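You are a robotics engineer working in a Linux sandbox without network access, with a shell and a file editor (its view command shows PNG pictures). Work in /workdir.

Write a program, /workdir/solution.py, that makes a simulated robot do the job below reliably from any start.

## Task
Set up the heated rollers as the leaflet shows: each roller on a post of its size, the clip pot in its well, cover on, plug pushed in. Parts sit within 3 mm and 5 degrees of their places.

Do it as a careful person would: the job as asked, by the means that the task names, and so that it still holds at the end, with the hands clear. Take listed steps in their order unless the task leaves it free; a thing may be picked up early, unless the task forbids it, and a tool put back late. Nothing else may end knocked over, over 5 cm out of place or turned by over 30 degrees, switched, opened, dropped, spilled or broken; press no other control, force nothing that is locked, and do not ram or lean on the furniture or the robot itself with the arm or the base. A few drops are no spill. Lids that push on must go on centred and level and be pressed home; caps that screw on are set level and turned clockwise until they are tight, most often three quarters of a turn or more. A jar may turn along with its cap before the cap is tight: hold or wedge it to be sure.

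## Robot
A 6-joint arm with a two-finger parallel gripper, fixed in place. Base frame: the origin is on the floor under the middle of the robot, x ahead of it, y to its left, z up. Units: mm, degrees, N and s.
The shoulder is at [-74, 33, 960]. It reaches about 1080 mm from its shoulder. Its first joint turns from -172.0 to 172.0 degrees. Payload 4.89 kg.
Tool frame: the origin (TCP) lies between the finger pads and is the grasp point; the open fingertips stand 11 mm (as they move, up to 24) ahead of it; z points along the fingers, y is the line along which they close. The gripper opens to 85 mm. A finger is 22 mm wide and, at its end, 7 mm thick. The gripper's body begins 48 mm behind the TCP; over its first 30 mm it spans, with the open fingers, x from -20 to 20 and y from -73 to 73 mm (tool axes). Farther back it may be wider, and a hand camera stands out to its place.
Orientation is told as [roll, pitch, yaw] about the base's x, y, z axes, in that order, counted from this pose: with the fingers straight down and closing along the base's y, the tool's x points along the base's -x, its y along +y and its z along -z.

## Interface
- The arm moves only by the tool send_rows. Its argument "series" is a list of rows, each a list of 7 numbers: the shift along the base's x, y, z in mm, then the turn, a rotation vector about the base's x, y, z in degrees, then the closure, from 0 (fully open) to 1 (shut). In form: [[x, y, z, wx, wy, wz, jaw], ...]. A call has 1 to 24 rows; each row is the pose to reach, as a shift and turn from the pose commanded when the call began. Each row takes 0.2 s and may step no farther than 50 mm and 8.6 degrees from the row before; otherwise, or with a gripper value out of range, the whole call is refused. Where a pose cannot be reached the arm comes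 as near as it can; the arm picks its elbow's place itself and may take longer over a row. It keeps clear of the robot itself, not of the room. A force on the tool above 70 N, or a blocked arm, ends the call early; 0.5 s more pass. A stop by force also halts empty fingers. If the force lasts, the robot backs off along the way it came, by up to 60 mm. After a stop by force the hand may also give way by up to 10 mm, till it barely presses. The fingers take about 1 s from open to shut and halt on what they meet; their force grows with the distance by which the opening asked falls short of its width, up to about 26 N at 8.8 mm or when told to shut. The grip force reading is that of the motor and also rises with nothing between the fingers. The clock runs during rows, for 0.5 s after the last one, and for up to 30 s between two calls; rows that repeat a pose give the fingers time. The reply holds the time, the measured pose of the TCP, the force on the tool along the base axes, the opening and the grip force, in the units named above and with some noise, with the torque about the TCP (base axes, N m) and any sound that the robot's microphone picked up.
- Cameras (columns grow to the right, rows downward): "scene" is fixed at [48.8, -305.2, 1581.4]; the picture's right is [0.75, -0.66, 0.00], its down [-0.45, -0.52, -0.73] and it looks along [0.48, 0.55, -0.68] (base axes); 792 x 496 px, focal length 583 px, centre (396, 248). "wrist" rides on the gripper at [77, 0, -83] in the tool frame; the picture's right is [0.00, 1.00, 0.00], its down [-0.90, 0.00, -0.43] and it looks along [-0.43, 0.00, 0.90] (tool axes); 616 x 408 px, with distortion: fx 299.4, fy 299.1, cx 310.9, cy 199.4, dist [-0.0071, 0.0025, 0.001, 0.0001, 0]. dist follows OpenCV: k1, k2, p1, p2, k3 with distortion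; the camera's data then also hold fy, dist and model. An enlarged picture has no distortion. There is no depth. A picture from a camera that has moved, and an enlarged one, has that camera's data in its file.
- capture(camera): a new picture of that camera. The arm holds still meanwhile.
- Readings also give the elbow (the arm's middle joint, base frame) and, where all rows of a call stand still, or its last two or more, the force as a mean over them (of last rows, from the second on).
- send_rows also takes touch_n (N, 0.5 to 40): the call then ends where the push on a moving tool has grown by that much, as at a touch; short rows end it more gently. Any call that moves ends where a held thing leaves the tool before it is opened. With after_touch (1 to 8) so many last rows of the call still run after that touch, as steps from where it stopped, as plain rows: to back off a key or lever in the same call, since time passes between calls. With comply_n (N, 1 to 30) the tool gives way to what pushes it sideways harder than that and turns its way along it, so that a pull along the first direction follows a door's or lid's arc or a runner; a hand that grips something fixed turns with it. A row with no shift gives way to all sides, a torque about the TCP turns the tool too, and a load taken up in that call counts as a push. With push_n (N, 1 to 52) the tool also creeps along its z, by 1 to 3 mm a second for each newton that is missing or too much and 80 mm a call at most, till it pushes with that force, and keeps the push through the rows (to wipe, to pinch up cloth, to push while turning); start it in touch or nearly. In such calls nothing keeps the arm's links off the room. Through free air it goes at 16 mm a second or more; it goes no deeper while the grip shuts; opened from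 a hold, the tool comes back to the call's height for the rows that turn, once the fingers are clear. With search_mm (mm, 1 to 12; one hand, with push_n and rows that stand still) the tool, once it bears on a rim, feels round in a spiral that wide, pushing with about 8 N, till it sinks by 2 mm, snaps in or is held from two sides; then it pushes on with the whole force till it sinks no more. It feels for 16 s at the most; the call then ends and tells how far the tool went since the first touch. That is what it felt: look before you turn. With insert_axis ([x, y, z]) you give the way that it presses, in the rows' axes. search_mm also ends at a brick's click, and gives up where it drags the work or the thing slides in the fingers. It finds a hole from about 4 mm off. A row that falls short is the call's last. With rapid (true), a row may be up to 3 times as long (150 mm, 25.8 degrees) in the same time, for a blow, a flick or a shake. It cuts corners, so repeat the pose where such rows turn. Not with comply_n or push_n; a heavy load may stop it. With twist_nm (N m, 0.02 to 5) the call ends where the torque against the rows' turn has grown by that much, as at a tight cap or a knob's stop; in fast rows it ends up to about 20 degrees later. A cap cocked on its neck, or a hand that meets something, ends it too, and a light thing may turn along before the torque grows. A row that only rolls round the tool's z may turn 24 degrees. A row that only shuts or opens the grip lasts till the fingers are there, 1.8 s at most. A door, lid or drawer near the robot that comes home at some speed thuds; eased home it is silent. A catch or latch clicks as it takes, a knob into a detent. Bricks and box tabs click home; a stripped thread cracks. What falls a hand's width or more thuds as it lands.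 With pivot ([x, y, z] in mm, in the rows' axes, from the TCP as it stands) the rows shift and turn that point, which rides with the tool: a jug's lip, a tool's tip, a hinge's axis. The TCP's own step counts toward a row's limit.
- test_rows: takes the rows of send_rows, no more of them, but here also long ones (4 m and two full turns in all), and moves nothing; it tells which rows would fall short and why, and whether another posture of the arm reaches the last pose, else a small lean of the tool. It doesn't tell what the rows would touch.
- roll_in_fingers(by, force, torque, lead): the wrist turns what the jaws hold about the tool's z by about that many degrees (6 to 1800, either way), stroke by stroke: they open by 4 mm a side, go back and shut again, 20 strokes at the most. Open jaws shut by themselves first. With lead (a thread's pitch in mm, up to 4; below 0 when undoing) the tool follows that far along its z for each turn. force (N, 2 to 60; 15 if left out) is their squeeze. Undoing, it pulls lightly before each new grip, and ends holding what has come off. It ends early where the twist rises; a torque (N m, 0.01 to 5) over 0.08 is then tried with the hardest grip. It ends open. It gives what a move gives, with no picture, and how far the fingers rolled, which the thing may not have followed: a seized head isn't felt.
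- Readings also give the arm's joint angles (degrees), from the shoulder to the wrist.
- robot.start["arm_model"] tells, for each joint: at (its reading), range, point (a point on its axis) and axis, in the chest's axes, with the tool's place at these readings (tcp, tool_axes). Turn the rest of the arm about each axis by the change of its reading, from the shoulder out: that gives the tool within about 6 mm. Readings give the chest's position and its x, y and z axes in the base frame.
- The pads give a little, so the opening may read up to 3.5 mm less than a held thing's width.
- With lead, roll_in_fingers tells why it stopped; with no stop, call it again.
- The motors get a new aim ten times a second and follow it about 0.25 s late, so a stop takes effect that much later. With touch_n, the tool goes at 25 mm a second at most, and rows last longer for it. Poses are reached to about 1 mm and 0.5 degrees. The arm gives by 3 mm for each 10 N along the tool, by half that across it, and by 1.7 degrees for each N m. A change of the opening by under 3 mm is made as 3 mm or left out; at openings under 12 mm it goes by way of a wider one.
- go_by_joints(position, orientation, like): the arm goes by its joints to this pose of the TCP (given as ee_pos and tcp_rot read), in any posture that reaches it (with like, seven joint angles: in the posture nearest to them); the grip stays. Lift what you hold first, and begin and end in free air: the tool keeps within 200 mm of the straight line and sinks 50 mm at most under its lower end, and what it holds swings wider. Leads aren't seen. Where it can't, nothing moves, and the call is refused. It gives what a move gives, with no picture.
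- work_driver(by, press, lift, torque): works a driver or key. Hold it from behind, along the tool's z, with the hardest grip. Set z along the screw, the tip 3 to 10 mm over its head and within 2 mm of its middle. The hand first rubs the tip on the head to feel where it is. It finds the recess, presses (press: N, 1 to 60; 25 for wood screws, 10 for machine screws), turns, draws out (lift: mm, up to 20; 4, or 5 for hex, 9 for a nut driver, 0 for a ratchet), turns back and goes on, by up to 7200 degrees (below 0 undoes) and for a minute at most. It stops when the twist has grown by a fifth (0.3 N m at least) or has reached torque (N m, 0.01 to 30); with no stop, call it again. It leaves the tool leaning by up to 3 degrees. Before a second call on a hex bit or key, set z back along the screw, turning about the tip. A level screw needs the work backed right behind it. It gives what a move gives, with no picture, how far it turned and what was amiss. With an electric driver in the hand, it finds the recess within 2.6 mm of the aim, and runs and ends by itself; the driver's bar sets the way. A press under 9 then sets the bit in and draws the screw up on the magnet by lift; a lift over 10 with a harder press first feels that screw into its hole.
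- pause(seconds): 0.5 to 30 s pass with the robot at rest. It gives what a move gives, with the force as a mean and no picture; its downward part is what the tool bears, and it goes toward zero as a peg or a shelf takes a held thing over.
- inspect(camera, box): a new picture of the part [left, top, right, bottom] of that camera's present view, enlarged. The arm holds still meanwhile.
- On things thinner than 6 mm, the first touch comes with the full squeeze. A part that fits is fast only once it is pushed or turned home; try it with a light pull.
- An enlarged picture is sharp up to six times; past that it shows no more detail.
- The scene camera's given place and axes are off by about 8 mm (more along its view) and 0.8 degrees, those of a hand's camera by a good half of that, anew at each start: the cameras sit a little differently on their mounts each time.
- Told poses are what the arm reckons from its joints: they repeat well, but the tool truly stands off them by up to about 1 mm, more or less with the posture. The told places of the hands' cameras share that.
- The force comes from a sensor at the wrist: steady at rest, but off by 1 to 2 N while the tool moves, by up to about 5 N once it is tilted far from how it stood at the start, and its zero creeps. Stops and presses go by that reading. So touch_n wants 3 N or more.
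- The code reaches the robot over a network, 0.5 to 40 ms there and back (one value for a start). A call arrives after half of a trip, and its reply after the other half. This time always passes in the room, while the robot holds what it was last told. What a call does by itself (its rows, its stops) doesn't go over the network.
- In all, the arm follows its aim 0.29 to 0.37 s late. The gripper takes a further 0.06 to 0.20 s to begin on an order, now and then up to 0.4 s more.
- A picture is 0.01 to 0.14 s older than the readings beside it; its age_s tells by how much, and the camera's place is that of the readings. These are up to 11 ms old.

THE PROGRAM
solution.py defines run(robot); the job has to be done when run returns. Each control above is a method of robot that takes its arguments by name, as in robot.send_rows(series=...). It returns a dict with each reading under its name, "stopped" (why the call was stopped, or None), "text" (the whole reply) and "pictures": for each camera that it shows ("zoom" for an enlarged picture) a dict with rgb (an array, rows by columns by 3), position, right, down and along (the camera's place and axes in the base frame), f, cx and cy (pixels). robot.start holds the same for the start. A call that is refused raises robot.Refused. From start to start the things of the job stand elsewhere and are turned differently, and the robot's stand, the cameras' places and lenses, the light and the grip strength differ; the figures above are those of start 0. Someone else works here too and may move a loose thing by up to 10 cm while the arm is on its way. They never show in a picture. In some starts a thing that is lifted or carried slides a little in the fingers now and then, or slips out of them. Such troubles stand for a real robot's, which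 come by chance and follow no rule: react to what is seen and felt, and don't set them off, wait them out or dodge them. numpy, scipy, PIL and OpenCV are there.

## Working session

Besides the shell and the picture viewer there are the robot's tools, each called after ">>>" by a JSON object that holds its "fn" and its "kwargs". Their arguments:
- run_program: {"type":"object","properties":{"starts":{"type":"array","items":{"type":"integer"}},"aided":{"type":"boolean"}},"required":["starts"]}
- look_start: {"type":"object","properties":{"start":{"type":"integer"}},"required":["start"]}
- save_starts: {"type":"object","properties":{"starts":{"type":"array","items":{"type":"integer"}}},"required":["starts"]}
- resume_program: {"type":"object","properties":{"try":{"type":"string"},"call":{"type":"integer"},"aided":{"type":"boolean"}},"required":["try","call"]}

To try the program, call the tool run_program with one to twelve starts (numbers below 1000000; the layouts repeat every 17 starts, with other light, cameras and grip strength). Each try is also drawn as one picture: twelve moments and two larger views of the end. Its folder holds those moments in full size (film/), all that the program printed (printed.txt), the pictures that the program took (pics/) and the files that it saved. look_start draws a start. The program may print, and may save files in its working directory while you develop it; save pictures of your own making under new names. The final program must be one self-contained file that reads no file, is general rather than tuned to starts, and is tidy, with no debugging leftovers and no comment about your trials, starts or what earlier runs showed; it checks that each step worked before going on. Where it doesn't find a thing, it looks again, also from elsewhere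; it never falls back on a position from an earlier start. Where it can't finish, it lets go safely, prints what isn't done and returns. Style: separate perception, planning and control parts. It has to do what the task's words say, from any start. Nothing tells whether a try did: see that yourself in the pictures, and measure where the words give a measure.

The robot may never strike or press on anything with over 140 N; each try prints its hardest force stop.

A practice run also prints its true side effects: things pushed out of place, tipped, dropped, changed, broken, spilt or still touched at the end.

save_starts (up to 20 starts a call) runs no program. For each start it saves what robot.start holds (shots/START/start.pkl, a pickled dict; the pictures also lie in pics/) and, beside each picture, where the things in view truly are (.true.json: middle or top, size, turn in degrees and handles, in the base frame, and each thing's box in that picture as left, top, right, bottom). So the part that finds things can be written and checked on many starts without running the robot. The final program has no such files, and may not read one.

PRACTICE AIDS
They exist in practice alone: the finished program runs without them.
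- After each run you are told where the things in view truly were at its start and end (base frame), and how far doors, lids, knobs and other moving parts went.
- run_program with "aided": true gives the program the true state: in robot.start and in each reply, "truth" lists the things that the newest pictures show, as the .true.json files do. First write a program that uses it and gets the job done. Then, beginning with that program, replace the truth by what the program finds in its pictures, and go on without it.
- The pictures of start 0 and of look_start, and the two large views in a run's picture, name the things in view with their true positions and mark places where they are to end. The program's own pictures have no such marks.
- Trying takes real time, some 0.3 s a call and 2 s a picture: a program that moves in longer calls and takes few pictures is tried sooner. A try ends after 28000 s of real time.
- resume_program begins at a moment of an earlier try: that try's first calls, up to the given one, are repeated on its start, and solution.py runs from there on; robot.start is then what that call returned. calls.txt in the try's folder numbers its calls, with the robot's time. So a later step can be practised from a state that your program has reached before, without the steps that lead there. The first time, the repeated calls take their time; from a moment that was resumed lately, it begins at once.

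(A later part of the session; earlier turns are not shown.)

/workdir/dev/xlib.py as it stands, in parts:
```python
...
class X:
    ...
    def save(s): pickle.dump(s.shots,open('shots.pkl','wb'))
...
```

```bash
cd /workdir && ls && ls src dev runs && cat src/a_head.py src/b_geometry.py
```

```text
dev
pics
runs
sheet.py
shots
solution.py
src
start0
truth_all.txt
dev:
e1.py
e2.py
m1.py
m2.py
m3.py
p0.npy
sh.py
t_ik.py
vlib.py
xlib.py

runs:
002_start1
003_start0
004_start0
005_start0
006_start0
007_start0
008_start21
008_start29
008_start31
009_start34
009_start35
009_start36
009_start37
009_start39
009_start40
009_start41
009_start42
009_start43
009_start44
009_start45
009_start50

src:
a_head.py
b_geometry.py
d_arm.py
f_control.py
"""Sets up a heated roller set: rollers on their posts, clip pot, cover, plug.

The file has five parts: the sizes of the things, geometry, perception, planning, and control
with the job itself. Lengths are in mm, angles in degrees, poses are 4 x 4 matrices.
"""
import itertools
import math
from dataclasses import dataclass, field
from functools import cached_property

import cv2
import numpy as np
from scipy import ndimage, optimize
from scipy.spatial.transform import Rotation

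# ======================================================================================
# The things
# ======================================================================================


@dataclass(frozen=True)
class Kind:
    """A kind of cylindrical part. Its frame: origin in the middle, z toward its top."""
    name: str
    radius: float
    length: float
    hue: float
    count: int


LARGE = Kind("large roller", 19.0, 62.0, 275.0, 4)
MEDIUM = Kind("medium roller", 16.0, 62.0, 343.0, 4)
SMALL = Kind("small roller", 12.5, 62.0, 172.0, 4)
POT = Kind("clip pot", 22.5, 60.0, 46.0, 1)
KINDS = (LARGE, MEDIUM, SMALL, POT)  # in the leaflet's order

# Heater frame: origin on the table under its middle, x toward the well, y toward the large posts.
HEATER_HALF = (145.0, 78.0)
LEDGE_HEIGHT = 50.0
DECK_HALF = (141.2, 74.0)
DECK_HEIGHT = 58.0
POST_HEIGHT = 106.0
POST_COLUMNS = (55.0, -1.0, -57.0, -113.0)
POST_ROWS = {LARGE: 46.0, MEDIUM: -3.0, SMALL: -48.0}
POST_TOP_RADII = {LARGE: 9.0, MEDIUM: 6.0, SMALL: 3.0}
WELL = (109.0, 0.0, 50.0)
INLET = (145.0, 30.0, 24.0)
INLET_HALF = (9.9, 5.3)

# Cover frame: origin in the middle of its rim, x along the handle.
COVER_HALF = (145.0, 78.0)
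COVER_HEIGHT = 81.0
HANDLE_HALF = (35.0, 8.0, 11.0)

# Plug frame: origin in the middle of its body, x toward the nose.
PLUG_HALF = (15.0, 12.0, 8.5)
NOSE_HALF = (6.25, 8.5, 4.2)
NOSE_LENGTH = 13.0

MAT_HALF = (135.0, 130.0)
MAT_HEIGHT = 8.0
USUAL_TABLE_HEIGHT = 740.0  # only where the search begins; the height is then measured

FULL_OPENING = 85.0


class Trouble(Exception):
    """A step did not work; the job looks again and goes on from what it finds."""


class GiveUp(Exception):
    """The job cannot be finished."""


# ======================================================================================
# Geometry
# ======================================================================================

X, Y, Z = np.eye(3)


def unit(v):
    v = np.asarray(v, float)
    return v / np.maximum(np.linalg.norm(v, axis=-1, keepdims=True), 1e-12)


def angle_between(a, b):
    return math.degrees(math.acos(np.clip(unit(a) @ unit(b), -1, 1)))


def wrap(angle):
    return (angle + 180) % 360 - 180


def turn(vector):
    """The rotation matrix of a rotation vector in degrees."""
    return Rotation.from_rotvec(np.radians(vector)).as_matrix()


def turn_vector(rotation):
    return np.degrees(Rotation.from_matrix(rotation).as_rotvec())


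def turn_onto(a, b):
    """The least rotation that takes direction a to direction b."""
    axis = np.cross(a, b)
    if np.linalg.norm(axis) < 1e-9:
        axis = np.cross(a, X if abs(a[0]) < 0.9 else Y)
    return turn(unit(axis) * angle_between(a, b))


def frame(position=(0, 0, 0), rotation=None):
    pose = np.eye(4)
    pose[:3, 3] = position
    if rotation is not None:
        pose[:3, :3] = rotation
    return pose


def level(position, yaw):
    return frame(position, turn(Z * yaw))


def yaw_of(pose):
    return math.degrees(math.atan2(pose[1, 0], pose[0, 0]))


def inverse(pose):
    return frame(-pose[:3, :3].T @ pose[:3, 3], pose[:3, :3].T)


def carry(pose, points):
    return np.asarray(points, float) @ pose[:3, :3].T + pose[:3, 3]


def shifted(pose, shift):
    return frame(pose[:3, 3] + shift, pose[:3, :3])


def nudged(pose, step):
    """The pose after a shift and a turn (six numbers) along and about its own axes."""
    return pose @ frame(step[:3], turn(step[3:6]))


def gap(a, b):
    """The distance and the angle between two poses."""
    return (np.linalg.norm(a[:3, 3] - b[:3, 3]),
            np.linalg.norm(turn_vector(a[:3, :3].T @ b[:3, :3])))


def ring(radius, height=0.0, count=24):
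    a = np.arange(count) * 2 * np.pi / count
    return np.stack([radius * np.cos(a), radius * np.sin(a), np.full(count, float(height))], 1)


def lattice(xs, ys, zs):
    return np.array(list(itertools.product(xs, ys, zs)), float)


POINTING_DOWN = np.diag([-1.0, 1.0, -1.0])


def tool_rotation(yaw, pitch=0.0):
    """Fingers down; with a positive pitch the fingertips swing toward the camera's side."""
    return turn(Z * yaw) @ turn(Y * pitch) @ POINTING_DOWN


def fingertip_reach(opening):
    """How far the fingertips stand ahead of the TCP."""
    return math.sqrt(57 ** 2 - (opening / 2 - 5.5) ** 2) - 32.4


@dataclass(eq=False)
class Box:
    pose: np.ndarray
    half: tuple

    @property
    def extent(self):
        return float(np.linalg.norm(self.half))

    def distance(self, points):
        q = np.abs((points - self.pose[:3, 3]) @ self.pose[:3, :3]) - self.half
        return np.linalg.norm(np.maximum(q, 0), axis=-1) + np.minimum(q.max(-1), 0)


@dataclass(eq=False)
class Cylinder:
    pose: np.ndarray
    radius: float
    length: float

    @property
    def extent(self):
        return math.hypot(self.radius, self.length / 2)

    def distance(self, points):
        q = (points - self.pose[:3, 3]) @ self.pose[:3, :3]
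        out = np.hypot(q[..., 0], q[..., 1]) - self.radius
        over = np.abs(q[..., 2]) - self.length / 2
        return (np.hypot(np.maximum(out, 0), np.maximum(over, 0))
                + np.minimum(np.maximum(out, over), 0))


@dataclass(eq=False)
class Part:
    """A roller or the pot, where it was last seen."""
    kind: Kind
    pose: np.ndarray
    score: float = 1.0

    @property
    def centre(self):
        return self.pose[:3, 3]

    @property
    def axis(self):
        return self.pose[:3, 2]

    @property
    def top(self):
        return self.centre + self.axis * self.kind.length / 2

    @property
    def tilt(self):
        return angle_between(self.axis, Z)

    @property
    def solid(self):
        return Cylinder(self.pose, self.kind.radius, self.kind.length)


def axis_frame(centre, axis):
    return frame(centre, turn_onto(Z, unit(axis)))


def seats(kind):
    """Where the middles of the parts of this kind belong, in the heater's frame."""
    if kind is POT:
        return [np.add(WELL, Z * kind.length / 2)]
    return [np.array([x, POST_ROWS[kind], DECK_HEIGHT + kind.length / 2]) for x in POST_COLUMNS]
```

```bash
cd /workdir && cat src/d_arm.py src/f_control.py && nproc && free -g
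```

```text
# ======================================================================================
# Planning
# ======================================================================================

class Kinematics:
    """Closed-form joint angles of the arm, elbow up, for many tool poses at once."""

    def __init__(self, start):
        model = start["arm_model"]
        points = np.array(model["point"], float)
        side = np.array(model["axis"][1], float)
        flat = points - np.outer((points - points[0]) @ side, side)
        self.origin = np.array(start["chest position"], float) + points[0]
        self.upper_arm = np.linalg.norm(flat[3] - flat[1])
        self.forearm = np.linalg.norm(flat[4] - flat[3])
        self.offset = (points[5] - points[0]) @ side
        tool_z = np.array(model["tool_axes"], float)[2]
        from_wrist = np.array(model["tcp"], float) - points[5]
        self.hand = from_wrist @ tool_z
        self.wrist = np.linalg.norm(from_wrist - self.hand * tool_z)

    def solve(self, poses):
        """Joint angles (n x 6), the margin to the nearest limit, and balls that fill the links."""
        x, z = poses[:, :3, 0], poses[:, :3, 2]
        centre = poses[:, :3, 3] - self.hand * z - self.origin
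        radius = np.maximum(np.hypot(centre[:, 0], centre[:, 1]), self.offset + 1)
        swing = np.arctan2(centre[:, 1], centre[:, 0]) - np.arcsin(self.offset / radius)
        out = np.stack([np.cos(swing), np.sin(swing), 0 * swing], 1)
        side = np.cross(Z, out)
        link = unit(np.cross(z, side))
        knee = centre - self.wrist * link - self.offset * side
        ahead, up = (knee * out).sum(1), knee[:, 2]
        a, b = self.upper_arm, self.forearm
        elbow = np.arccos(np.clip((ahead ** 2 + up ** 2 - a * a - b * b) / (2 * a * b), -1, 1))
        shoulder = np.arctan2(ahead, up) - np.arctan2(b * np.sin(elbow), a + b * np.cos(elbow))
        link_angle = np.arctan2(link[:, 2], (link * out).sum(1))
        joints = np.degrees(np.stack([
            swing, shoulder, elbow, shoulder + elbow + link_angle,
            np.arccos(np.clip((z * side).sum(1), -1, 1)),
            np.arctan2((np.cross(x, link) * z).sum(1), -(link * x).sum(1))], 1))
        low = np.array([-165, -60, 12, 15, 25, -170])
        high = np.array([165, 105, 150, 215, 155, 170])
        margin = np.minimum(joints - low, high - joints).min(1)
        bend = a * (np.sin(shoulder)[:, None] * out + np.cos(shoulder)[:, None] * Z)
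        balls = [bend + (knee - bend) * t + 7 * side for t in (0, 0.2, 0.4, 0.6, 0.8, 1)]
        balls += [knee - 25 * side, knee + 70 * side, knee + self.offset * side,
                  knee + self.offset * side - 25 * link, centre - 45 * link, centre,
                  centre - 25 * z, centre + 50 * z]
        return joints, margin, np.stack(balls, 1) + self.origin

    LINK_RADIUS = 54.0

    def between(self, start, goal, step=15.0, swing=6.0):
        """Poses from start (left out) to goal, turning the way round that the wrist allows."""
        joints = self.solve(np.stack([start, goal]))[0]
        leans = [turn_onto(-Z, pose[:3, 2]) for pose in (start, goal)]
        yaws = [yaw_of(lean.T @ pose[:3, :3] @ POINTING_DOWN)
                for lean, pose in zip(leans, (start, goal))]
        expected = np.diff(joints[:, 0] - joints[:, 5])[0]
        spin = expected + wrap(yaws[1] - yaws[0] - expected)
        lean, other = (turn_vector(r) for r in leans)
        shift = goal[:3, 3] - start[:3, 3]
        count = max(1, math.ceil(np.linalg.norm(shift) / step),
                    math.ceil((abs(spin) + np.linalg.norm(other - lean)) / swing))
        t = np.arange(1, count + 1)[:, None] / count
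        poses = np.tile(np.eye(4), (count, 1, 1))
        poses[:, :3, 3] = start[:3, 3] + t * shift
        poses[:, :3, :3] = (turn(lean + t * (other - lean)) @ turn((yaws[0] + t * spin) * Z)
                            @ POINTING_DOWN)
        return poses


def finger_balls(opening):
    """Points on the two fingers, as rows of x, y, z and radius in the tool's frame."""
    inner, tip = opening / 2, fingertip_reach(opening)
    across = np.linspace(-11, 11, 5)
    points = np.concatenate([
        lattice(across, (inner, inner + 7.5), (tip,)),
        lattice(across, (inner, inner + 14.5), tip - np.linspace(6.5, 38, 5)),
        lattice((-11, 11), (inner + 7,), tip - np.linspace(6.5, 38, 5))])
    points = np.concatenate([points, points * (1, -1, 1)])
    return np.column_stack([points, np.zeros(len(points))])


def body_balls(opening):
    """Balls that fill the linkages, the palm, the housing and the hand camera."""
    inner, tip = opening / 2, fingertip_reach(opening)
    balls = []

    def bar(start, end, xs, radius, count):
        for t, x, sign in itertools.product(np.linspace(0, 1, count), xs, (1, -1)):
            y, z = np.add(start, t * np.subtract(end, start))
            balls.append((x, sign * y, z, radius))

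    bar((inner + 8, tip - 45), (13, -80), (-13, 0, 13), 7, 4)
    bar((inner + 25, tip - 51), (58 + inner / 10, -68 - inner / 2), (-8, 8), 7.5, 5)
    bar((inner + 17, tip - 47), (inner + 17, tip - 47), (-8, 8), 7, 1)
    bar((8, -60), (32, -80), (-9, 9), 12, 3)
    balls += [(*p, 12) for p in ring(29, -100, 12)]
    balls += [(0, 0, z, 43) for z in (-130, -160)]
    balls += [(82, 0, -100, 25), (55, 0, -115, 14), (-43, 9, -103, 20), (-43, -9, -103, 20)]
    return np.array(balls, float)


def hand_balls(opening):
    return np.concatenate([finger_balls(opening), body_balls(opening)])


def clearance(poses, balls, solids, floor=None, limit=40.0):
    """For each pose, the least distance (up to limit) from its balls to the solids and floor."""
    points = balls[:, :3] @ poses[:, :3, :3].transpose(0, 2, 1) + poses[:, None, :3, 3]
    return points_clearance(points, balls[:, 3], solids, floor, limit)


def points_clearance(points, radii, solids, floor=None, limit=40.0):
    room = np.full(points.shape[:2], limit)
    radii = np.broadcast_to(radii, room.shape)
    if floor is not None:
        room = np.minimum(room, points[..., 2] - radii - floor)
    low, high = points.min(0), points.max(0)
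    for solid in solids:
        centre = solid.pose[:3, 3]
        apart = np.linalg.norm(np.clip(centre, low, high) - centre, axis=1)
        near = np.flatnonzero(apart - radii[0] < solid.extent + limit)
        if len(near):
            room[:, near] = np.minimum(room[:, near],
                                       solid.distance(points[:, near]) - radii[:, near])
    return room.min(1)


# ======================================================================================
# Control
# ======================================================================================

class Hand:
    """Sends motions to the robot and keeps its latest readings."""

    def __init__(self, robot, kinematics):
        self.robot = robot
        self.kinematics = kinematics
        self.reading = robot.start
        self.closure = 0.0
        self.sounds = []

    @property
    def pose(self):
        turned = Rotation.from_euler("xyz", self.reading["tcp_rot"], degrees=True).as_matrix()
        return frame(self.reading["ee_pos"], turned @ POINTING_DOWN)

    @property
    def opening(self):
        return float(np.clip(self.reading["gripper_width"], 0, FULL_OPENING))

    @property
    def force(self):
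        return np.array(self.reading.get("mean force", self.reading["force"]), float)

    def send(self, rows, **options):
        series = [[*map(float, row), self.closure] for row in rows]
        self.reading = self.robot.send_rows(series=series, **options)
        self.sounds += [line for line in self.reading["text"].splitlines() if "heard" in line]
        return self.reading["stopped"]

    def follow(self, poses, **options):
        """Goes through the poses, one to a row. Returns why it stopped early, or None."""
        base = self.pose
        for first in range(0, len(poses), 21):
            chunk = poses[first:first + 21]
            rows = [[*(pose[:3, 3] - base[:3, 3]), *turn_vector(pose[:3, :3] @ base[:3, :3].T)]
                    for pose in chunk]
            stopped = self.send(rows, **options)
            if stopped:
                return stopped
            if "out of reach" in self.reading["text"]:
                return "out of reach"
            base = chunk[-1]
        return None

    def move(self, *waypoints, step=45.0):
        """Moves through free air, pausing at each waypoint so that no corner is cut."""
        poses, last = [], self.pose
        for pose in waypoints:
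            poses += [*self.kinematics.between(last, pose, step, 8.0), pose]
            last = pose
        stopped = self.follow(poses)
        if stopped:
            raise Trouble(f"a move ended early ({stopped})")

    def settle(self, pose, tolerance=0.45):
        """Takes out what is left between the arm's pose and the one asked."""
        for _ in range(3):
            distance, angle = gap(self.pose, pose)
            if distance < tolerance and angle < 0.3:
                break
            self.move(pose)

    def feel(self, goal, touch, step=5.0):
        """Moves straight toward the goal until it is there or meets a push of so many newtons."""
        poses = [*self.kinematics.between(self.pose, goal, step, 3.0), goal]
        stopped = self.follow(poses, touch_n=touch)
        if stopped and "as much as was asked" not in stopped:
            raise Trouble(f"a move ended early ({stopped})")
        return bool(stopped)

    def aim_fingers(self, opening):
        """Sets the opening that the fingers take during the next motion."""
        self.closure = float(np.clip(1 - opening / FULL_OPENING, 0, 1))

    def set_fingers(self, opening):
        self.aim_fingers(opening)
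        self.send([np.zeros(6)])

    def picture(self, camera="wrist", box=None):
        if box is None:
            return self.robot.capture(camera=camera)["pictures"][camera]
        return self.robot.inspect(camera=camera, box=[int(v) for v in box])["pictures"]["zoom"]
2
               total        used        free      shared  buff/cache   available
Mem:               3           0           3           0           0           3
Swap:              0           0           0
```

```bash
cd /workdir && cat dev/vlib.py dev/m2.py dev/e2.py dev/sh.py
```

```text
import numpy as np, cv2, pickle, math
from scipy.spatial.transform import Rotation as Rot
from scipy.optimize import least_squares
from scipy.ndimage import map_coordinates
class V:
    def __init__(s,pic):
        s.pic=pic; s.rgb=pic['rgb']; s.C=np.array(pic['position'],float)
        A=np.stack([pic['right'],pic['down'],pic['along']],1); s.A=Rot.from_matrix(A).as_matrix()
        s.f=np.array([pic['f'],pic.get('fy',pic['f'])]); s.c=np.array([pic['cx'],pic['cy']])-0.5; s.dist=pic.get('dist')
        s.img=cv2.GaussianBlur(s.rgb.astype(np.float32),(0,0),0.7); s.gray=s.img.mean(2)
    def pose(s,m): return s.C+s.A@m[:3], s.A@Rot.from_rotvec(np.radians(m[3:6])).as_matrix()
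    def proj(s,P,m=np.zeros(6)):
        C,A=s.pose(m); q=(np.asarray(P)-C)@A; x=q[...,0]/q[...,2]; y=q[...,1]/q[...,2]
        if s.dist is not None:
            k1,k2,p1,p2,k3=s.dist; r=x*x+y*y; g=1+r*(k1+r*(k2+r*k3))
            x,y=x*g+2*p1*x*y+p2*(r+2*x*x), y*g+p1*(r+2*y*y)+2*p2*x*y
        fs=1+(m[6] if len(m)>6 else 0)
        return np.stack([x,y],-1)*s.f*fs+s.c
    def rect(s,O,U,W,nu,nw,res,m=np.zeros(6)):
        a,b=np.meshgrid((np.arange(nu)-nu/2)*res,(np.arange(nw)-nw/2)*res)
        uv=s.proj(np.array(O)+a[...,None]*np.array(U)+b[...,None]*np.array(W),m).astype(np.float32)
        return cv2.remap(s.rgb,uv[...,0],uv[...,1],cv2.INTER_CUBIC)
    def ray(s,uv,m=np.zeros(6)):
        C,A=s.pose(m); x=(np.array(uv,float)-s.c)/s.f
        if s.dist is not None: x=cv2.undistortPoints(x.reshape(-1,1,2),np.eye(3),np.array(s.dist)).reshape(x.shape)
        d=np.concatenate([x,np.ones(x.shape[:-1]+(1,))],-1)@A.T
        return C,d/np.linalg.norm(d,axis=-1,keepdims=True)
    def onplane(s,uv,n,d0,m=np.zeros(6)):
        C,d=s.ray(uv,m); n=np.array(n,float); return C+d*((d0-C@n)/(d@n))[...,None]
def edges(v,P,T,m,r,pol,chan=None,minc=4):
    u=v.proj(P,m); t=v.proj(P+0.1*T,m)-u; t/=np.linalg.norm(t,axis=1,keepdims=True); n=np.stack([t[:,1],-t[:,0]],1)
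    s=np.arange(-r-0.5,r+0.51,0.5); q=u[:,None]+n[:,None]*s[None,:,None]
    h,w=v.gray.shape; ok=(q[...,0].min(1)>1)&(q[...,0].max(1)<w-2)&(q[...,1].min(1)>1)&(q[...,1].max(1)<h-2)
    pr=map_coordinates(v.gray if chan is None else chan,[q[...,1],q[...,0]],order=1,mode='nearest')
    g=pr[:,2:]-pr[:,:-2]; g=np.abs(g) if pol==0 else g*pol
    k=g[:,1:-1].argmax(1)+1; i=np.arange(len(k)); a,b,c=g[i,k-1],g[i,k],g[i,k+1]
    off=s[1:-1][k]+0.5*np.clip(0.5*(a-c)/np.minimum(a-2*b+c,-1e-6),-1,1)
    ok&=(b>minc)&(b>=a)&(b>=c)
    return u+n*off[:,None],n,ok
def circ(c,r,n=24):
    a=np.arange(n)*2*np.pi/n; return np.array(c)+r*np.stack([np.cos(a),np.sin(a),0*a],1),np.stack([-np.sin(a),np.cos(a),0*a],1)
def rrect(a,b,z,r,n=20,c=(0,0)):
    P=[];T=[]
    for k,(l,d) in enumerate(((b,a),(a,b),(b,a),(a,b))):
        t=np.linspace(-1,1,n)*(l-r); R=Rot.from_euler('z',90*k,degrees=True).as_matrix()
        P.append(np.stack([0*t+d,t,0*t+z],1)@R.T); T.append(np.tile(R[:,1],(n,1)))
    return np.concatenate(P)+[c[0],c[1],0],np.concatenate(T)
from vlib import *
S=pickle.load(open('../runs/004_start0/shots.pkl','rb'))[:16]
vs=[V(s) for s in S]
names='hx hy yaw x0 pitch y0 y1 y2 r0 r1 r2 zp a b zd wx wy wr m0 m1 m2 m3 m4 m5 fs'.split()
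p=np.array([555,310,-90,57,57,-49,-3,47,3,6,9.3,846,142,74,795,112,0,24,0,0,0,0,0,0,0.])
def model(p):
    out=[]
    for j in range(3):
        for i in range(4): out.append(circ([p[3]-p[4]*i,p[5+j],p[11]],p[8+j],16)+(-1,))
    out.append(rrect(p[12],p[13],p[14],12,25)+(1,))
    R=Rot.from_euler('z',p[2],degrees=True).as_matrix()
    P=np.concatenate([o[0] for o in out])@R.T+[p[0],p[1],0]; T=np.concatenate([o[1] for o in out])@R.T
    return P,T,np.concatenate([[o[2]]*len(o[0]) for o in out])
def fit(p,free,r,use):
    P,T,pol=model(p); obs=[]
    for v in use:
        rr=max(2,r*v.f[0]/300)
        e,n,ok=edges(v,P,T,p[18:],rr,0) if 0 else (None,)*3
        e1,n,ok1=edges(v,P,T,p[18:],int(rr),1); e2,n,ok2=edges(v,P,T,p[18:],int(rr),-1)
        sel=pol<0  # normal points inward/outward according to handedness
        e=np.where(sel[:,None],e1,e2) if SG else np.where(sel[:,None],e2,e1); ok=np.where(sel,ok1,ok2) if SG else np.where(sel,ok2,ok1)
        obs.append((v,e,n,ok))
    def res(x):
        q=p.copy(); q[free]=x; P,T,_=model(q)
        return np.concatenate([((v.proj(P[ok],q[18:])-e[ok])*n[ok]).sum(1)*300/v.f[0] for v,e,n,ok in obs])
    s=least_squares(res,p[free],loss='cauchy',f_scale=max(.2,r/8),x_scale='jac'); q=p.copy(); q[free]=s.x
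    print(r,len(s.fun),np.median(np.abs(s.fun))); return q
SG=1
base=[0,1,2,18,19,20,21,22,23]
p[18]=4;p[19]=3
import sys
for r in (10,8,6,4): p=fit(p,base,r,vs)
print(np.round(p,2))
for r in (3,2,1.5,1.5): p=fit(p,base+[3,4,5,6,7,8,9,10,11,12,13,14],r,vs)
print(dict(zip(names,np.round(p,2).tolist())))
q=fit(p,base+[3,4,5,6,7,8,9,10,11,12,13,14,24],1.5,vs);print(dict(zip(names,np.round(q,3).tolist())))
q=fit(p,base+[3,4,5,6,7,8,9,10,11,12,13,14],1.5,vs[::2]);print(dict(zip(names,np.round(q,2).tolist())))
q=fit(p,base+[3,4,5,6,7,8,9,10,11,12,13,14],1.5,vs[1::2]);print(dict(zip(names,np.round(q,2).tolist())))
np.save('p0.npy',p)
ims=[]
for v in vs[1::2][:6]:
    im=v.rgb.copy()
    for u in v.proj(model(p)[0],p[18:]): cv2.circle(im,tuple(np.int32(u*16)),8,(255,0,0),-1,cv2.LINE_AA,4)
    ims.append(im)
cv2.imwrite('../pics/a.png',np.vstack([np.hstack(ims[:2]),np.hstack(ims[2:4])])[...,::-1])
import pickle
CAM=np.array([77.,0,-83]); ALONG=np.array([-0.43,0,0.903])
def run(robot):
    K=Kinematics(robot.start); hand=Hand(robot,K); shots=[]
    T=robot.start['truth']; pl=[t for t in T if 'plug' in t['name']][0]
    hy=pl['yaw']-180; H=level([*pl['centre'][:2],740],hy)@frame([-220,-149.3,0])
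    def snap(tag,cam='wrist',box=None):
        r=robot.capture(camera=cam) if box is None else robot.inspect(camera=cam,box=box)
        p=dict(list(r['pictures'].values())[0]); p.update(tag=tag,tool=hand.pose,opening=hand.opening,truth=r['truth'],cam=cam); shots.append(p)
    def view(target,dist,yaw,pitch,low=940):
        best=None
        for dy in (0,15,-15,30,-30,45,-45,60,-60,90,-90):
            for dp in (0,-8,-16,-24,-32,-40):
                for k in (1,0.9,1.1):
                    R=tool_rotation(yaw+dy,pitch+dp); P=frame(np.array(target)-R@(CAM+ALONG*dist*k),R)
                    j,m,b=K.solve(P[None]); c=abs(dy)/2+abs(dp)+abs(k-1)*50
                    bh=carry(inverse(H),b[0]); ph=carry(inverse(H),P[:3,3])
                    if m[0]>4 and P[2,3]>low and ph[1]<190+max(0,ph[2]-200)*0.5 and bh[:,1].max()<300 and (best is None or c<best[0]): best=(c,P)
        if best is None: print('no view'); return False
        P=best[1]; path=K.between(hand.pose,P); 
        if K.solve(path)[1].min()<0: print('path margin',K.solve(path)[1].min())
        try: hand.move(P)
        except Trouble as e: print(e)
        return True
    hc=carry(H,[0,0,70]); y0=hy+90
    view(hc,330,y0,5); snap('h0')
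    view(hc,360,y0+80,15); snap('h1')
    view(hc,360,y0-80,-5); snap('h2')
    ro=[t for t in T if 'hair' in t['name'] or 'pot' in t['name']]
    c=np.array([t['centre'] for t in ro]); m=(c.min(0)+c.max(0))/2
    view(m,420,y0+10,5); snap('s0'); 
    view(m,400,y0+80,5); snap('s1'); 
    view(m,400,y0-50,15); snap('s2'); snap('scene','scene')
    for t in ro:
        if t['tilt'] or 'pot' in t['name']:
            az=math.degrees(math.atan2(t['centre'][1],t['centre'][0]-60))
            if view(t['centre'],230,az,0,880): snap('close')
    view(carry(H,[260,-20,50]),450,y0-20,10); snap('c0')
    cv=[t for t in T if 'cover' in t['name']][0]
    view(np.array(cv['centre'])+[0,0,30],330,wrap(2*(cv['yaw']-y0))/2+y0,15); snap('c1')
    view(pl['centre'],260,y0,10); snap('p0',box=[206,136,410,272])
    pickle.dump(dict(shots=shots,H=H,start=robot.start),open('data.pkl','wb'))
import sys,pickle,os
from PIL import Image, ImageDraw
S=pickle.load(open(sys.argv[1],'rb')); S=S['shots'] if isinstance(S,dict) else S; out=sys.argv[2]; cols=int(sys.argv[3]); sel=sys.argv[4:]
sc=float(os.environ.get('SC',1))
L=[(i,s) for i,s in enumerate(S) if s['tag'] in sel or str(i) in sel]
ims=[Image.fromarray(s['rgb']) for i,s in L]
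ims=[i.resize((int(i.width*sc),int(i.height*sc)),Image.LANCZOS) for i in ims]
w=max(i.width for i in ims);h=max(i.height for i in ims)
W=Image.new('RGB',(w*cols,h*((len(ims)+cols-1)//cols))); d=ImageDraw.Draw(W)
for k,im in enumerate(ims):
    W.paste(im,((k%cols)*w,(k//cols)*h)); d.text(((k%cols)*w+3,(k//cols)*h+3),f"{L[k][0]} {L[k][1]['tag']}",fill=(255,0,0))
W.save(out)
```

View /workdir/start0/pics/000_scene.png

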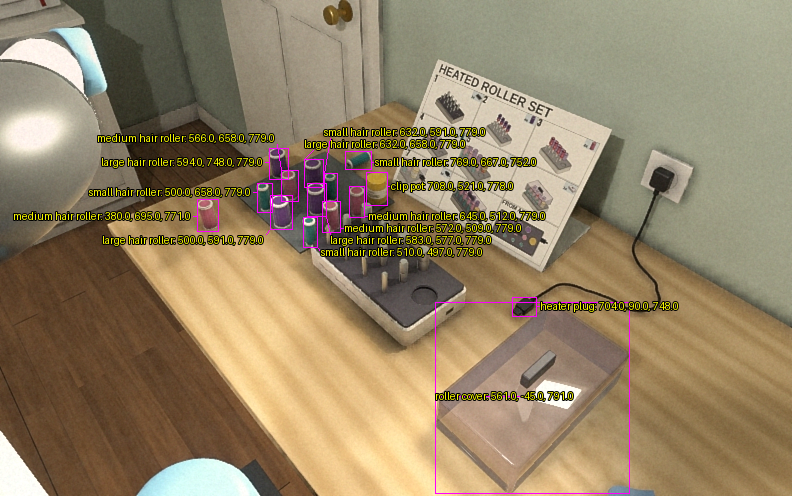

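```bash
cd /workdir && SC=0.75 python3 dev/sh.py runs/009_start36/data.pkl pics/a.png 3 0 1 2 3 4 5 6 7 8 9 10 11 12 && cat shots/0/pics/*scene*.true.json | head -c 3500; ls shots/0 shots/0/pics
```

```text
{"time_s": 0.0, "things": [{"name": "large hair roller", "centre": [594.0, 748.0, 779.0], "size": [38.0, 38.0, 62.0], "yaw": 125.0, "tilt": 0, "foot_top_z": [748.0, 810.0], "box": [269, 148, 288, 179]}, {"name": "large hair roller", "centre": [632.0, 658.0, 779.0], "size": [38.0, 38.0, 62.0], "yaw": -90.0, "tilt": 0, "foot_top_z": [748.0, 810.0], "box": [304, 159, 323, 187]}, {"name": "large hair roller", "centre": [500.0, 591.0, 779.0], "size": [38.0, 38.0, 62.0], "yaw": -90.0, "tilt": 0, "foot_top_z": [748.0, 810.0], "box": [270, 195, 292, 229]}, {"name": "large hair roller", "centre": [583.0, 577.0, 779.0], "size": [38.0, 38.0, 62.0], "yaw": 86.0, "tilt": 0, "foot_top_z": [748.0, 810.0], "box": [307, 183, 326, 216]}, {"name": "medium hair roller", "centre": [380.0, 695.0, 771.0], "size": [32.0, 32.0, 62.0], "yaw": -53.0, "tilt": 0, "foot_top_z": [740.0, 802.0], "box": [197, 199, 218, 231]}, {"name": "medium hair roller", "centre": [572.0, 509.0, 779.0], "size": [32.0, 32.0, 62.0], "yaw": 31.0, "tilt": 0, "foot_top_z": [748.0, 810.0], "box": [322, 201, 340, 232]}, {"name": "medium hair roller", "centre": [645.0, 512.0, 779.0], "size": [32.0, 32.0, 62.0], "yaw": -155.0, "tilt": 0, "foot_top_z": [748.0, 810.0], "box": [349, 186, 364, 217]}, {"name": "medium hair roller", "centre": [566.0, 658.0, 779.0], "size": [32.0, 32.0, 62.0], "yaw": -90.0, "tilt": 0, "foot_top_z": [748.0, 810.0], "box": [281, 170, 298, 201]}, {"name": "small hair roller", "centre": [500.0, 658.0, 779.0], "size": [25.0, 25.0, 62.0], "yaw": -90.0, "tilt": 0, "foot_top_z": [748.0, 810.0], "box": [257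, 183, 272, 212]}, {"name": "small hair roller", "centre": [510.0, 497.0, 779.0], "size": [25.0, 25.0, 62.0], "yaw": 36.0, "tilt": 0, "foot_top_z": [748.0, 810.0], "box": [303, 217, 317, 247]}, {"name": "small hair roller", "centre": [769.0, 667.0, 752.0], "size": [25.0, 25.0, 62.0], "yaw": 89.0, "tilt": 90, "foot_top_z": [737.0, 767.0], "box": [345, 151, 371, 169]}, {"name": "small hair roller", "centre": [632.0, 591.0, 779.0], "size": [25.0, 25.0, 62.0], "yaw": -90.0, "tilt": 0, "foot_top_z": [748.0, 810.0], "box": [324, 173, 337, 201]}, {"name": "clip pot", "centre": [708.0, 521.0, 778.0], "size": [45.0, 45.0, 60.0], "yaw": -90.0, "tilt": 0, "foot_top_z": [748.0, 808.0], "box": [366, 172, 387, 205]}, {"name": "roller cover", "centre": [561.0, -45.0, 791.0], "size": [290.0, 156.0, 103.0], "yaw": 2.0, "tilt": 0, "foot_top_z": [740.0, 843.0], "handles": [[561.0, -45.0, 832.0]], "box": [435, 302, 629, 493]}, {"name": "heater plug", "centre": [704.0, 90.0, 748.0], "size": [24.0, 17.0, 43.0], "yaw": 90.0, "tilt": 90, "foot_top_z": [740.0, 757.0], "box": [512, 297, 536, 316]}]}shots/0:
pics
start.pkl

shots/0/pics:
000_scene.json
000_scene.png
000_scene.true.json
000_wrist.json
000_wrist.png
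000_wrist.true.json
```

View /workdir/pics/a.png

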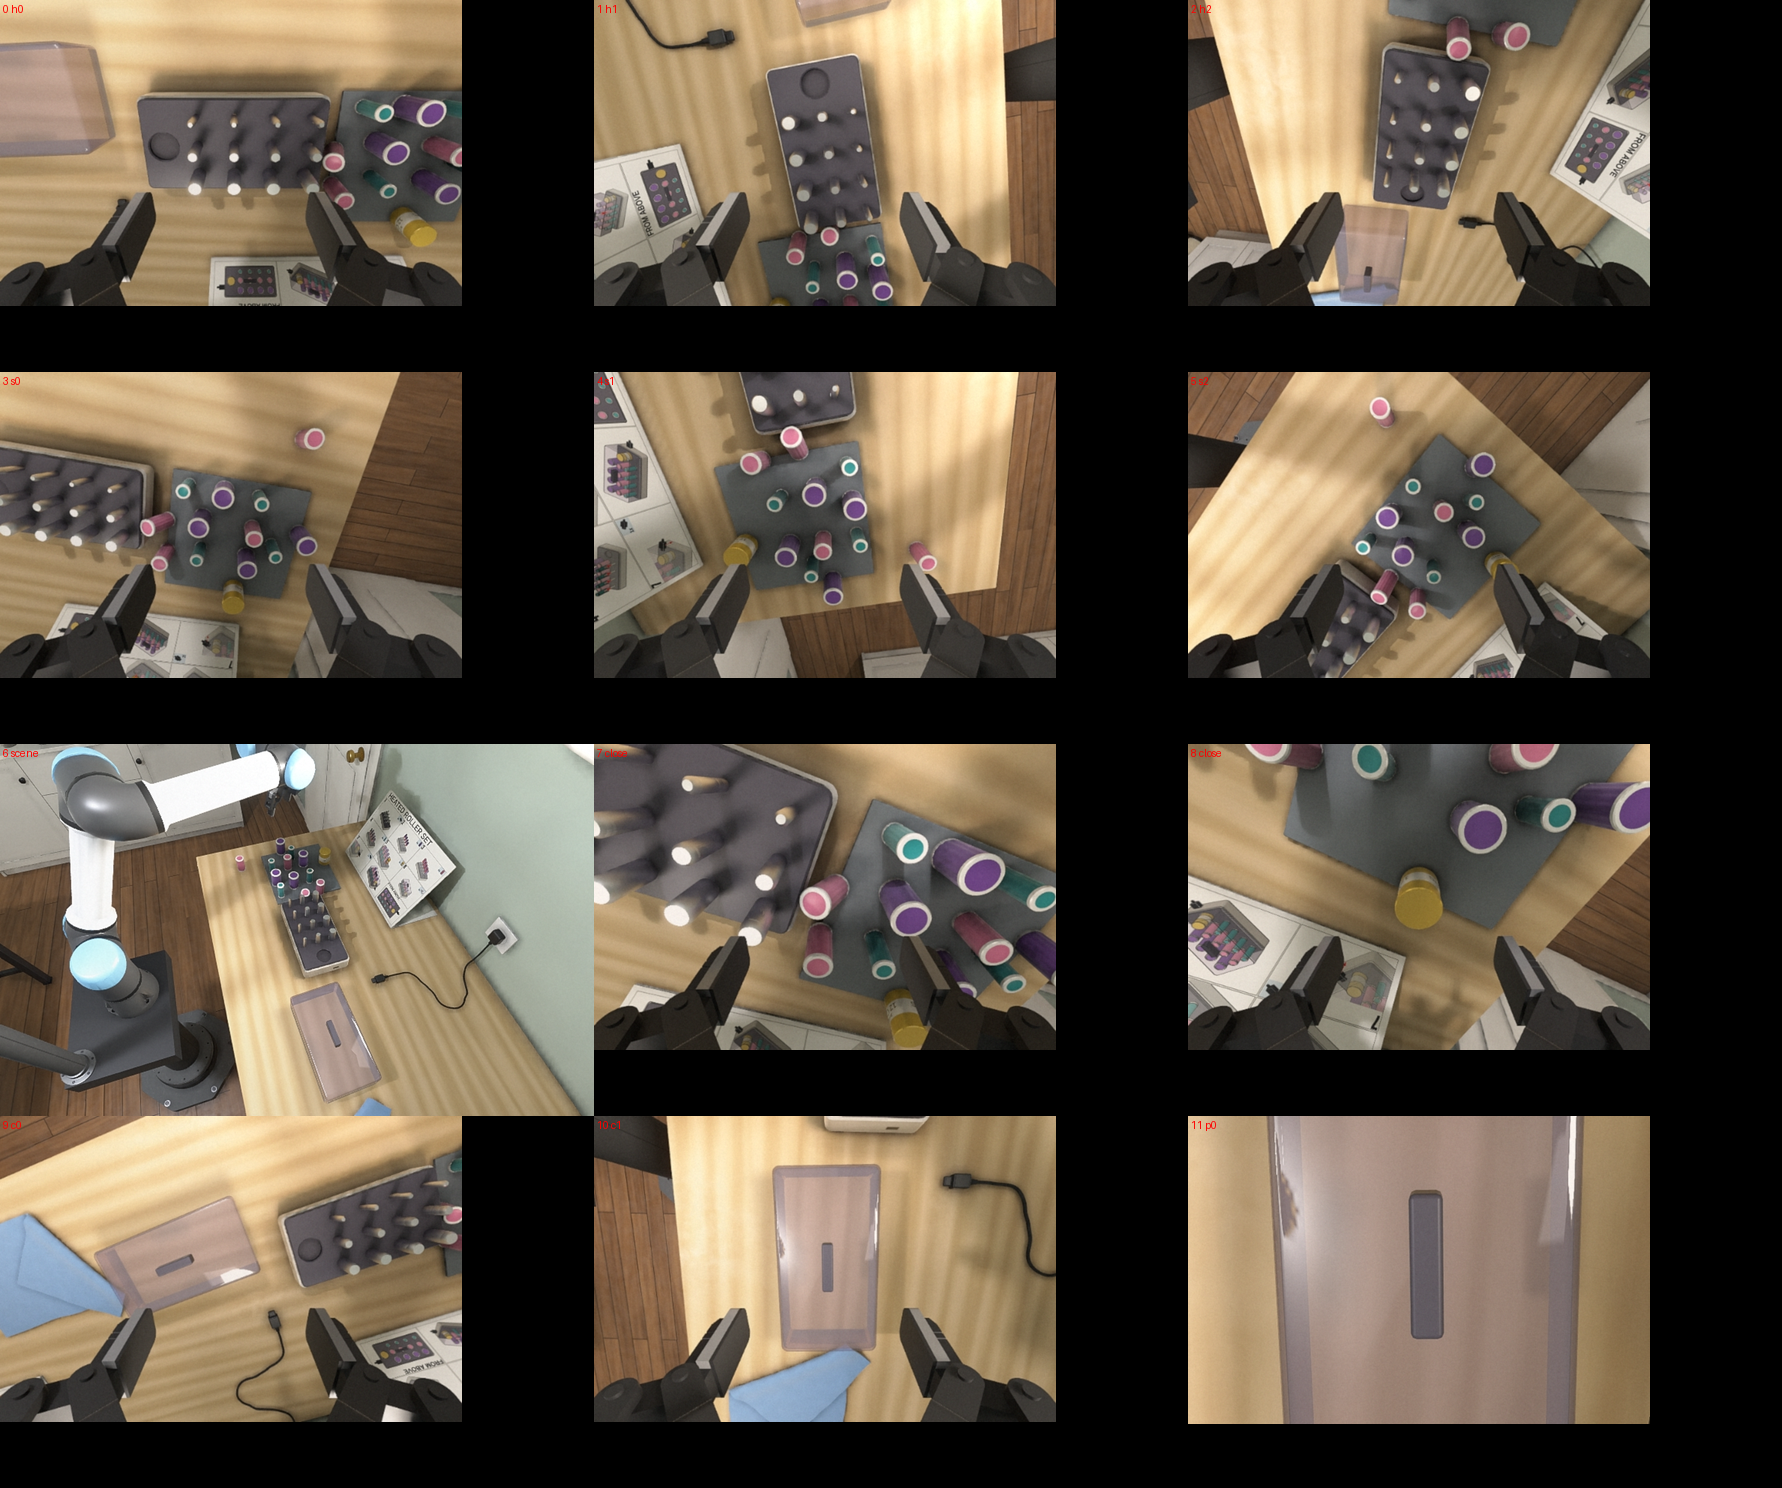

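```bash
cd /workdir && cat > dev/scenes.py <<'E'
import pickle,sys
from PIL import Image, ImageDraw
W=Image.new('RGB',(495*4,310*5))
d=ImageDraw.Draw(W)
for i in range(17):
    s=pickle.load(open(f'shots/{i}/start.pkl','rb'))
    im=Image.fromarray(s['pictures']['scene']['rgb']).resize((495,310),Image.LANCZOS)
    W.paste(im,((i%4)*495,(i//4)*310)); d.text(((i%4)*495+3,(i//4)*310+3),str(i),fill=(255,0,0))
    print(i,s['ee_pos'],s['tcp_rot'],[round(v) for v in s['pictures']['scene']['position']],round(s['pictures']['scene']['f']), s['joint angles'])
W.save('pics/a.png')
print(s.keys()); print({k:v for k,v in s['pictures']['wrist'].items() if k!='rgb'})
E
python3 dev/scenes.py
```

```text
0 [57.3, 550.0, 1032.9] [0.0, 0.0, 0.0] [49, -305, 1581] 583 [76.2, 7.6, 0.0, 98.2, 105.8, 90.0, 76.1]
1 [354.0, 533.4, 1066.7] [0.0, 0.0, 0.0] [462, -663, 1661] 462 [48.4, 14.6, 0.0, 84.6, 99.2, 90.0, 48.4]
2 [534.5, 169.0, 1112.7] [0.0, 0.0, 0.1] [292, -659, 1488] 569 [4.2, -0.7, 0.0, 95.1, 94.4, 90.0, 4.1]
3 [142.6, 422.7, 1052.4] [0.1, 0.0, 0.1] [-65, -332, 1382] 609 [60.8, -10.0, 0.0, 112.4, 102.5, 89.9, 60.7]
4 [283.9, 520.2, 1071.8] [0.0, -0.1, 0.1] [140, -356, 1453] 494 [53.0, 8.6, 0.0, 91.2, 99.9, 90.1, 53.0]
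5 [208.2, 440.1, 1047.1] [0.0, 0.0, 0.0] [164, -312, 1726] 596 [54.6, -4.9, 0.0, 108.8, 103.9, 90.0, 54.6]
6 [516.2, -33.1, 1007.5] [-0.1, 0.1, 0.0] [146, -927, 1559] 681 [-21.1, -4.1, 0.0, 114.1, 110.0, 90.1, -21.1]
7 [383.0, -199.6, 1044.2] [-0.1, 0.0, -0.1] [221, -1166, 1485] 572 [-52.4, -17.6, 0.0, 119.2, 101.7, 90.1, -52.3]
8 [202.8, 481.5, 1009.7] [0.0, 0.0, 0.0] [391, -638, 1408] 560 [58.0, 2.0, 0.0, 107.8, 109.8, 90.0, 58.0]
9 [390.6, 238.7, 1019.9] [0.0, 0.0, 0.0] [288, -737, 1498] 499 [16.6, -12.3, 0.0, 119.1, 106.9, 90.0, 16.6]
10 [506.0, 348.8, 1040.7] [0.0, 0.0, 0.1] [253, -401, 1489] 574 [24.3, 9.5, 0.0, 94.7, 104.3, 90.0, 24.3]
11 [189.8, 608.0, 1045.7] [0.0, 0.0, 0.0] [21, -806, 2264] 681 [65.5, 16.8, 0.0, 84.8, 101.7, 90.0, 65.5]
12 [401.4, 206.9, 1020.6] [0.0, 0.0, 0.0] [691, -480, 1387] 587 [11.6, -13.6, 0.0, 120.0, 106.4, 90.0, 11.6]
13 [359.0, 522.4, 1033.6] [0.0, 0.0, 0.0] [310, -425, 1592] 452 [47.3, 14.5, 0.0, 89.6, 104.2, 90.0, 47.4]
14 [178.3, 430.3, 1021.3] [-0.1, 0.0, 0.0] [53, -443, 1457] 666 [57.2, -6.4, 0.0, 114.1, 107.6, 90.0, 57.2]
15 [532.8, 113.3, 1099.6] [0.0, -0.1, 0.2] [46, -296, 1414] 581 [-2.5, -3.1, 0.0, 99.4, 96.4, 90.0, -2.7]
16 [110.1, 490.5, 1032.3] [0.0, 0.0, 0.0] [151, -320, 1622] 558 [68.4, -0.2, 0.0, 106.6, 106.4, 90.0, 68.4]
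dict_keys(['stopped', 'text', 'time', 'ee_pos', 'tcp_rot', 'force', 'ft_torque', 'gripper_width', 'grip_force', 'joint angles', 'elbow', 'chest position', 'chest axes', 'pictures', 'arm_model'])
{'position': array([  33. ,  490.2, 1115.4]), 'right': array([8.e-04, 1.e+00, 3.e-04]), 'down': array([ 9.031e-01, -8.000e-04,  4.294e-01]), 'along': array([ 4.294e-01, -1.000e-04, -9.031e-01]), 'f': 299.4, 'cx': 310.9, 'cy': 199.4, 'fy': 299.1, 'dist': array([-0.0071,  0.0025,  0.001 ,  0.0001,  0.    ]), 'model': 'radial', 'age_s': 0.031}
```

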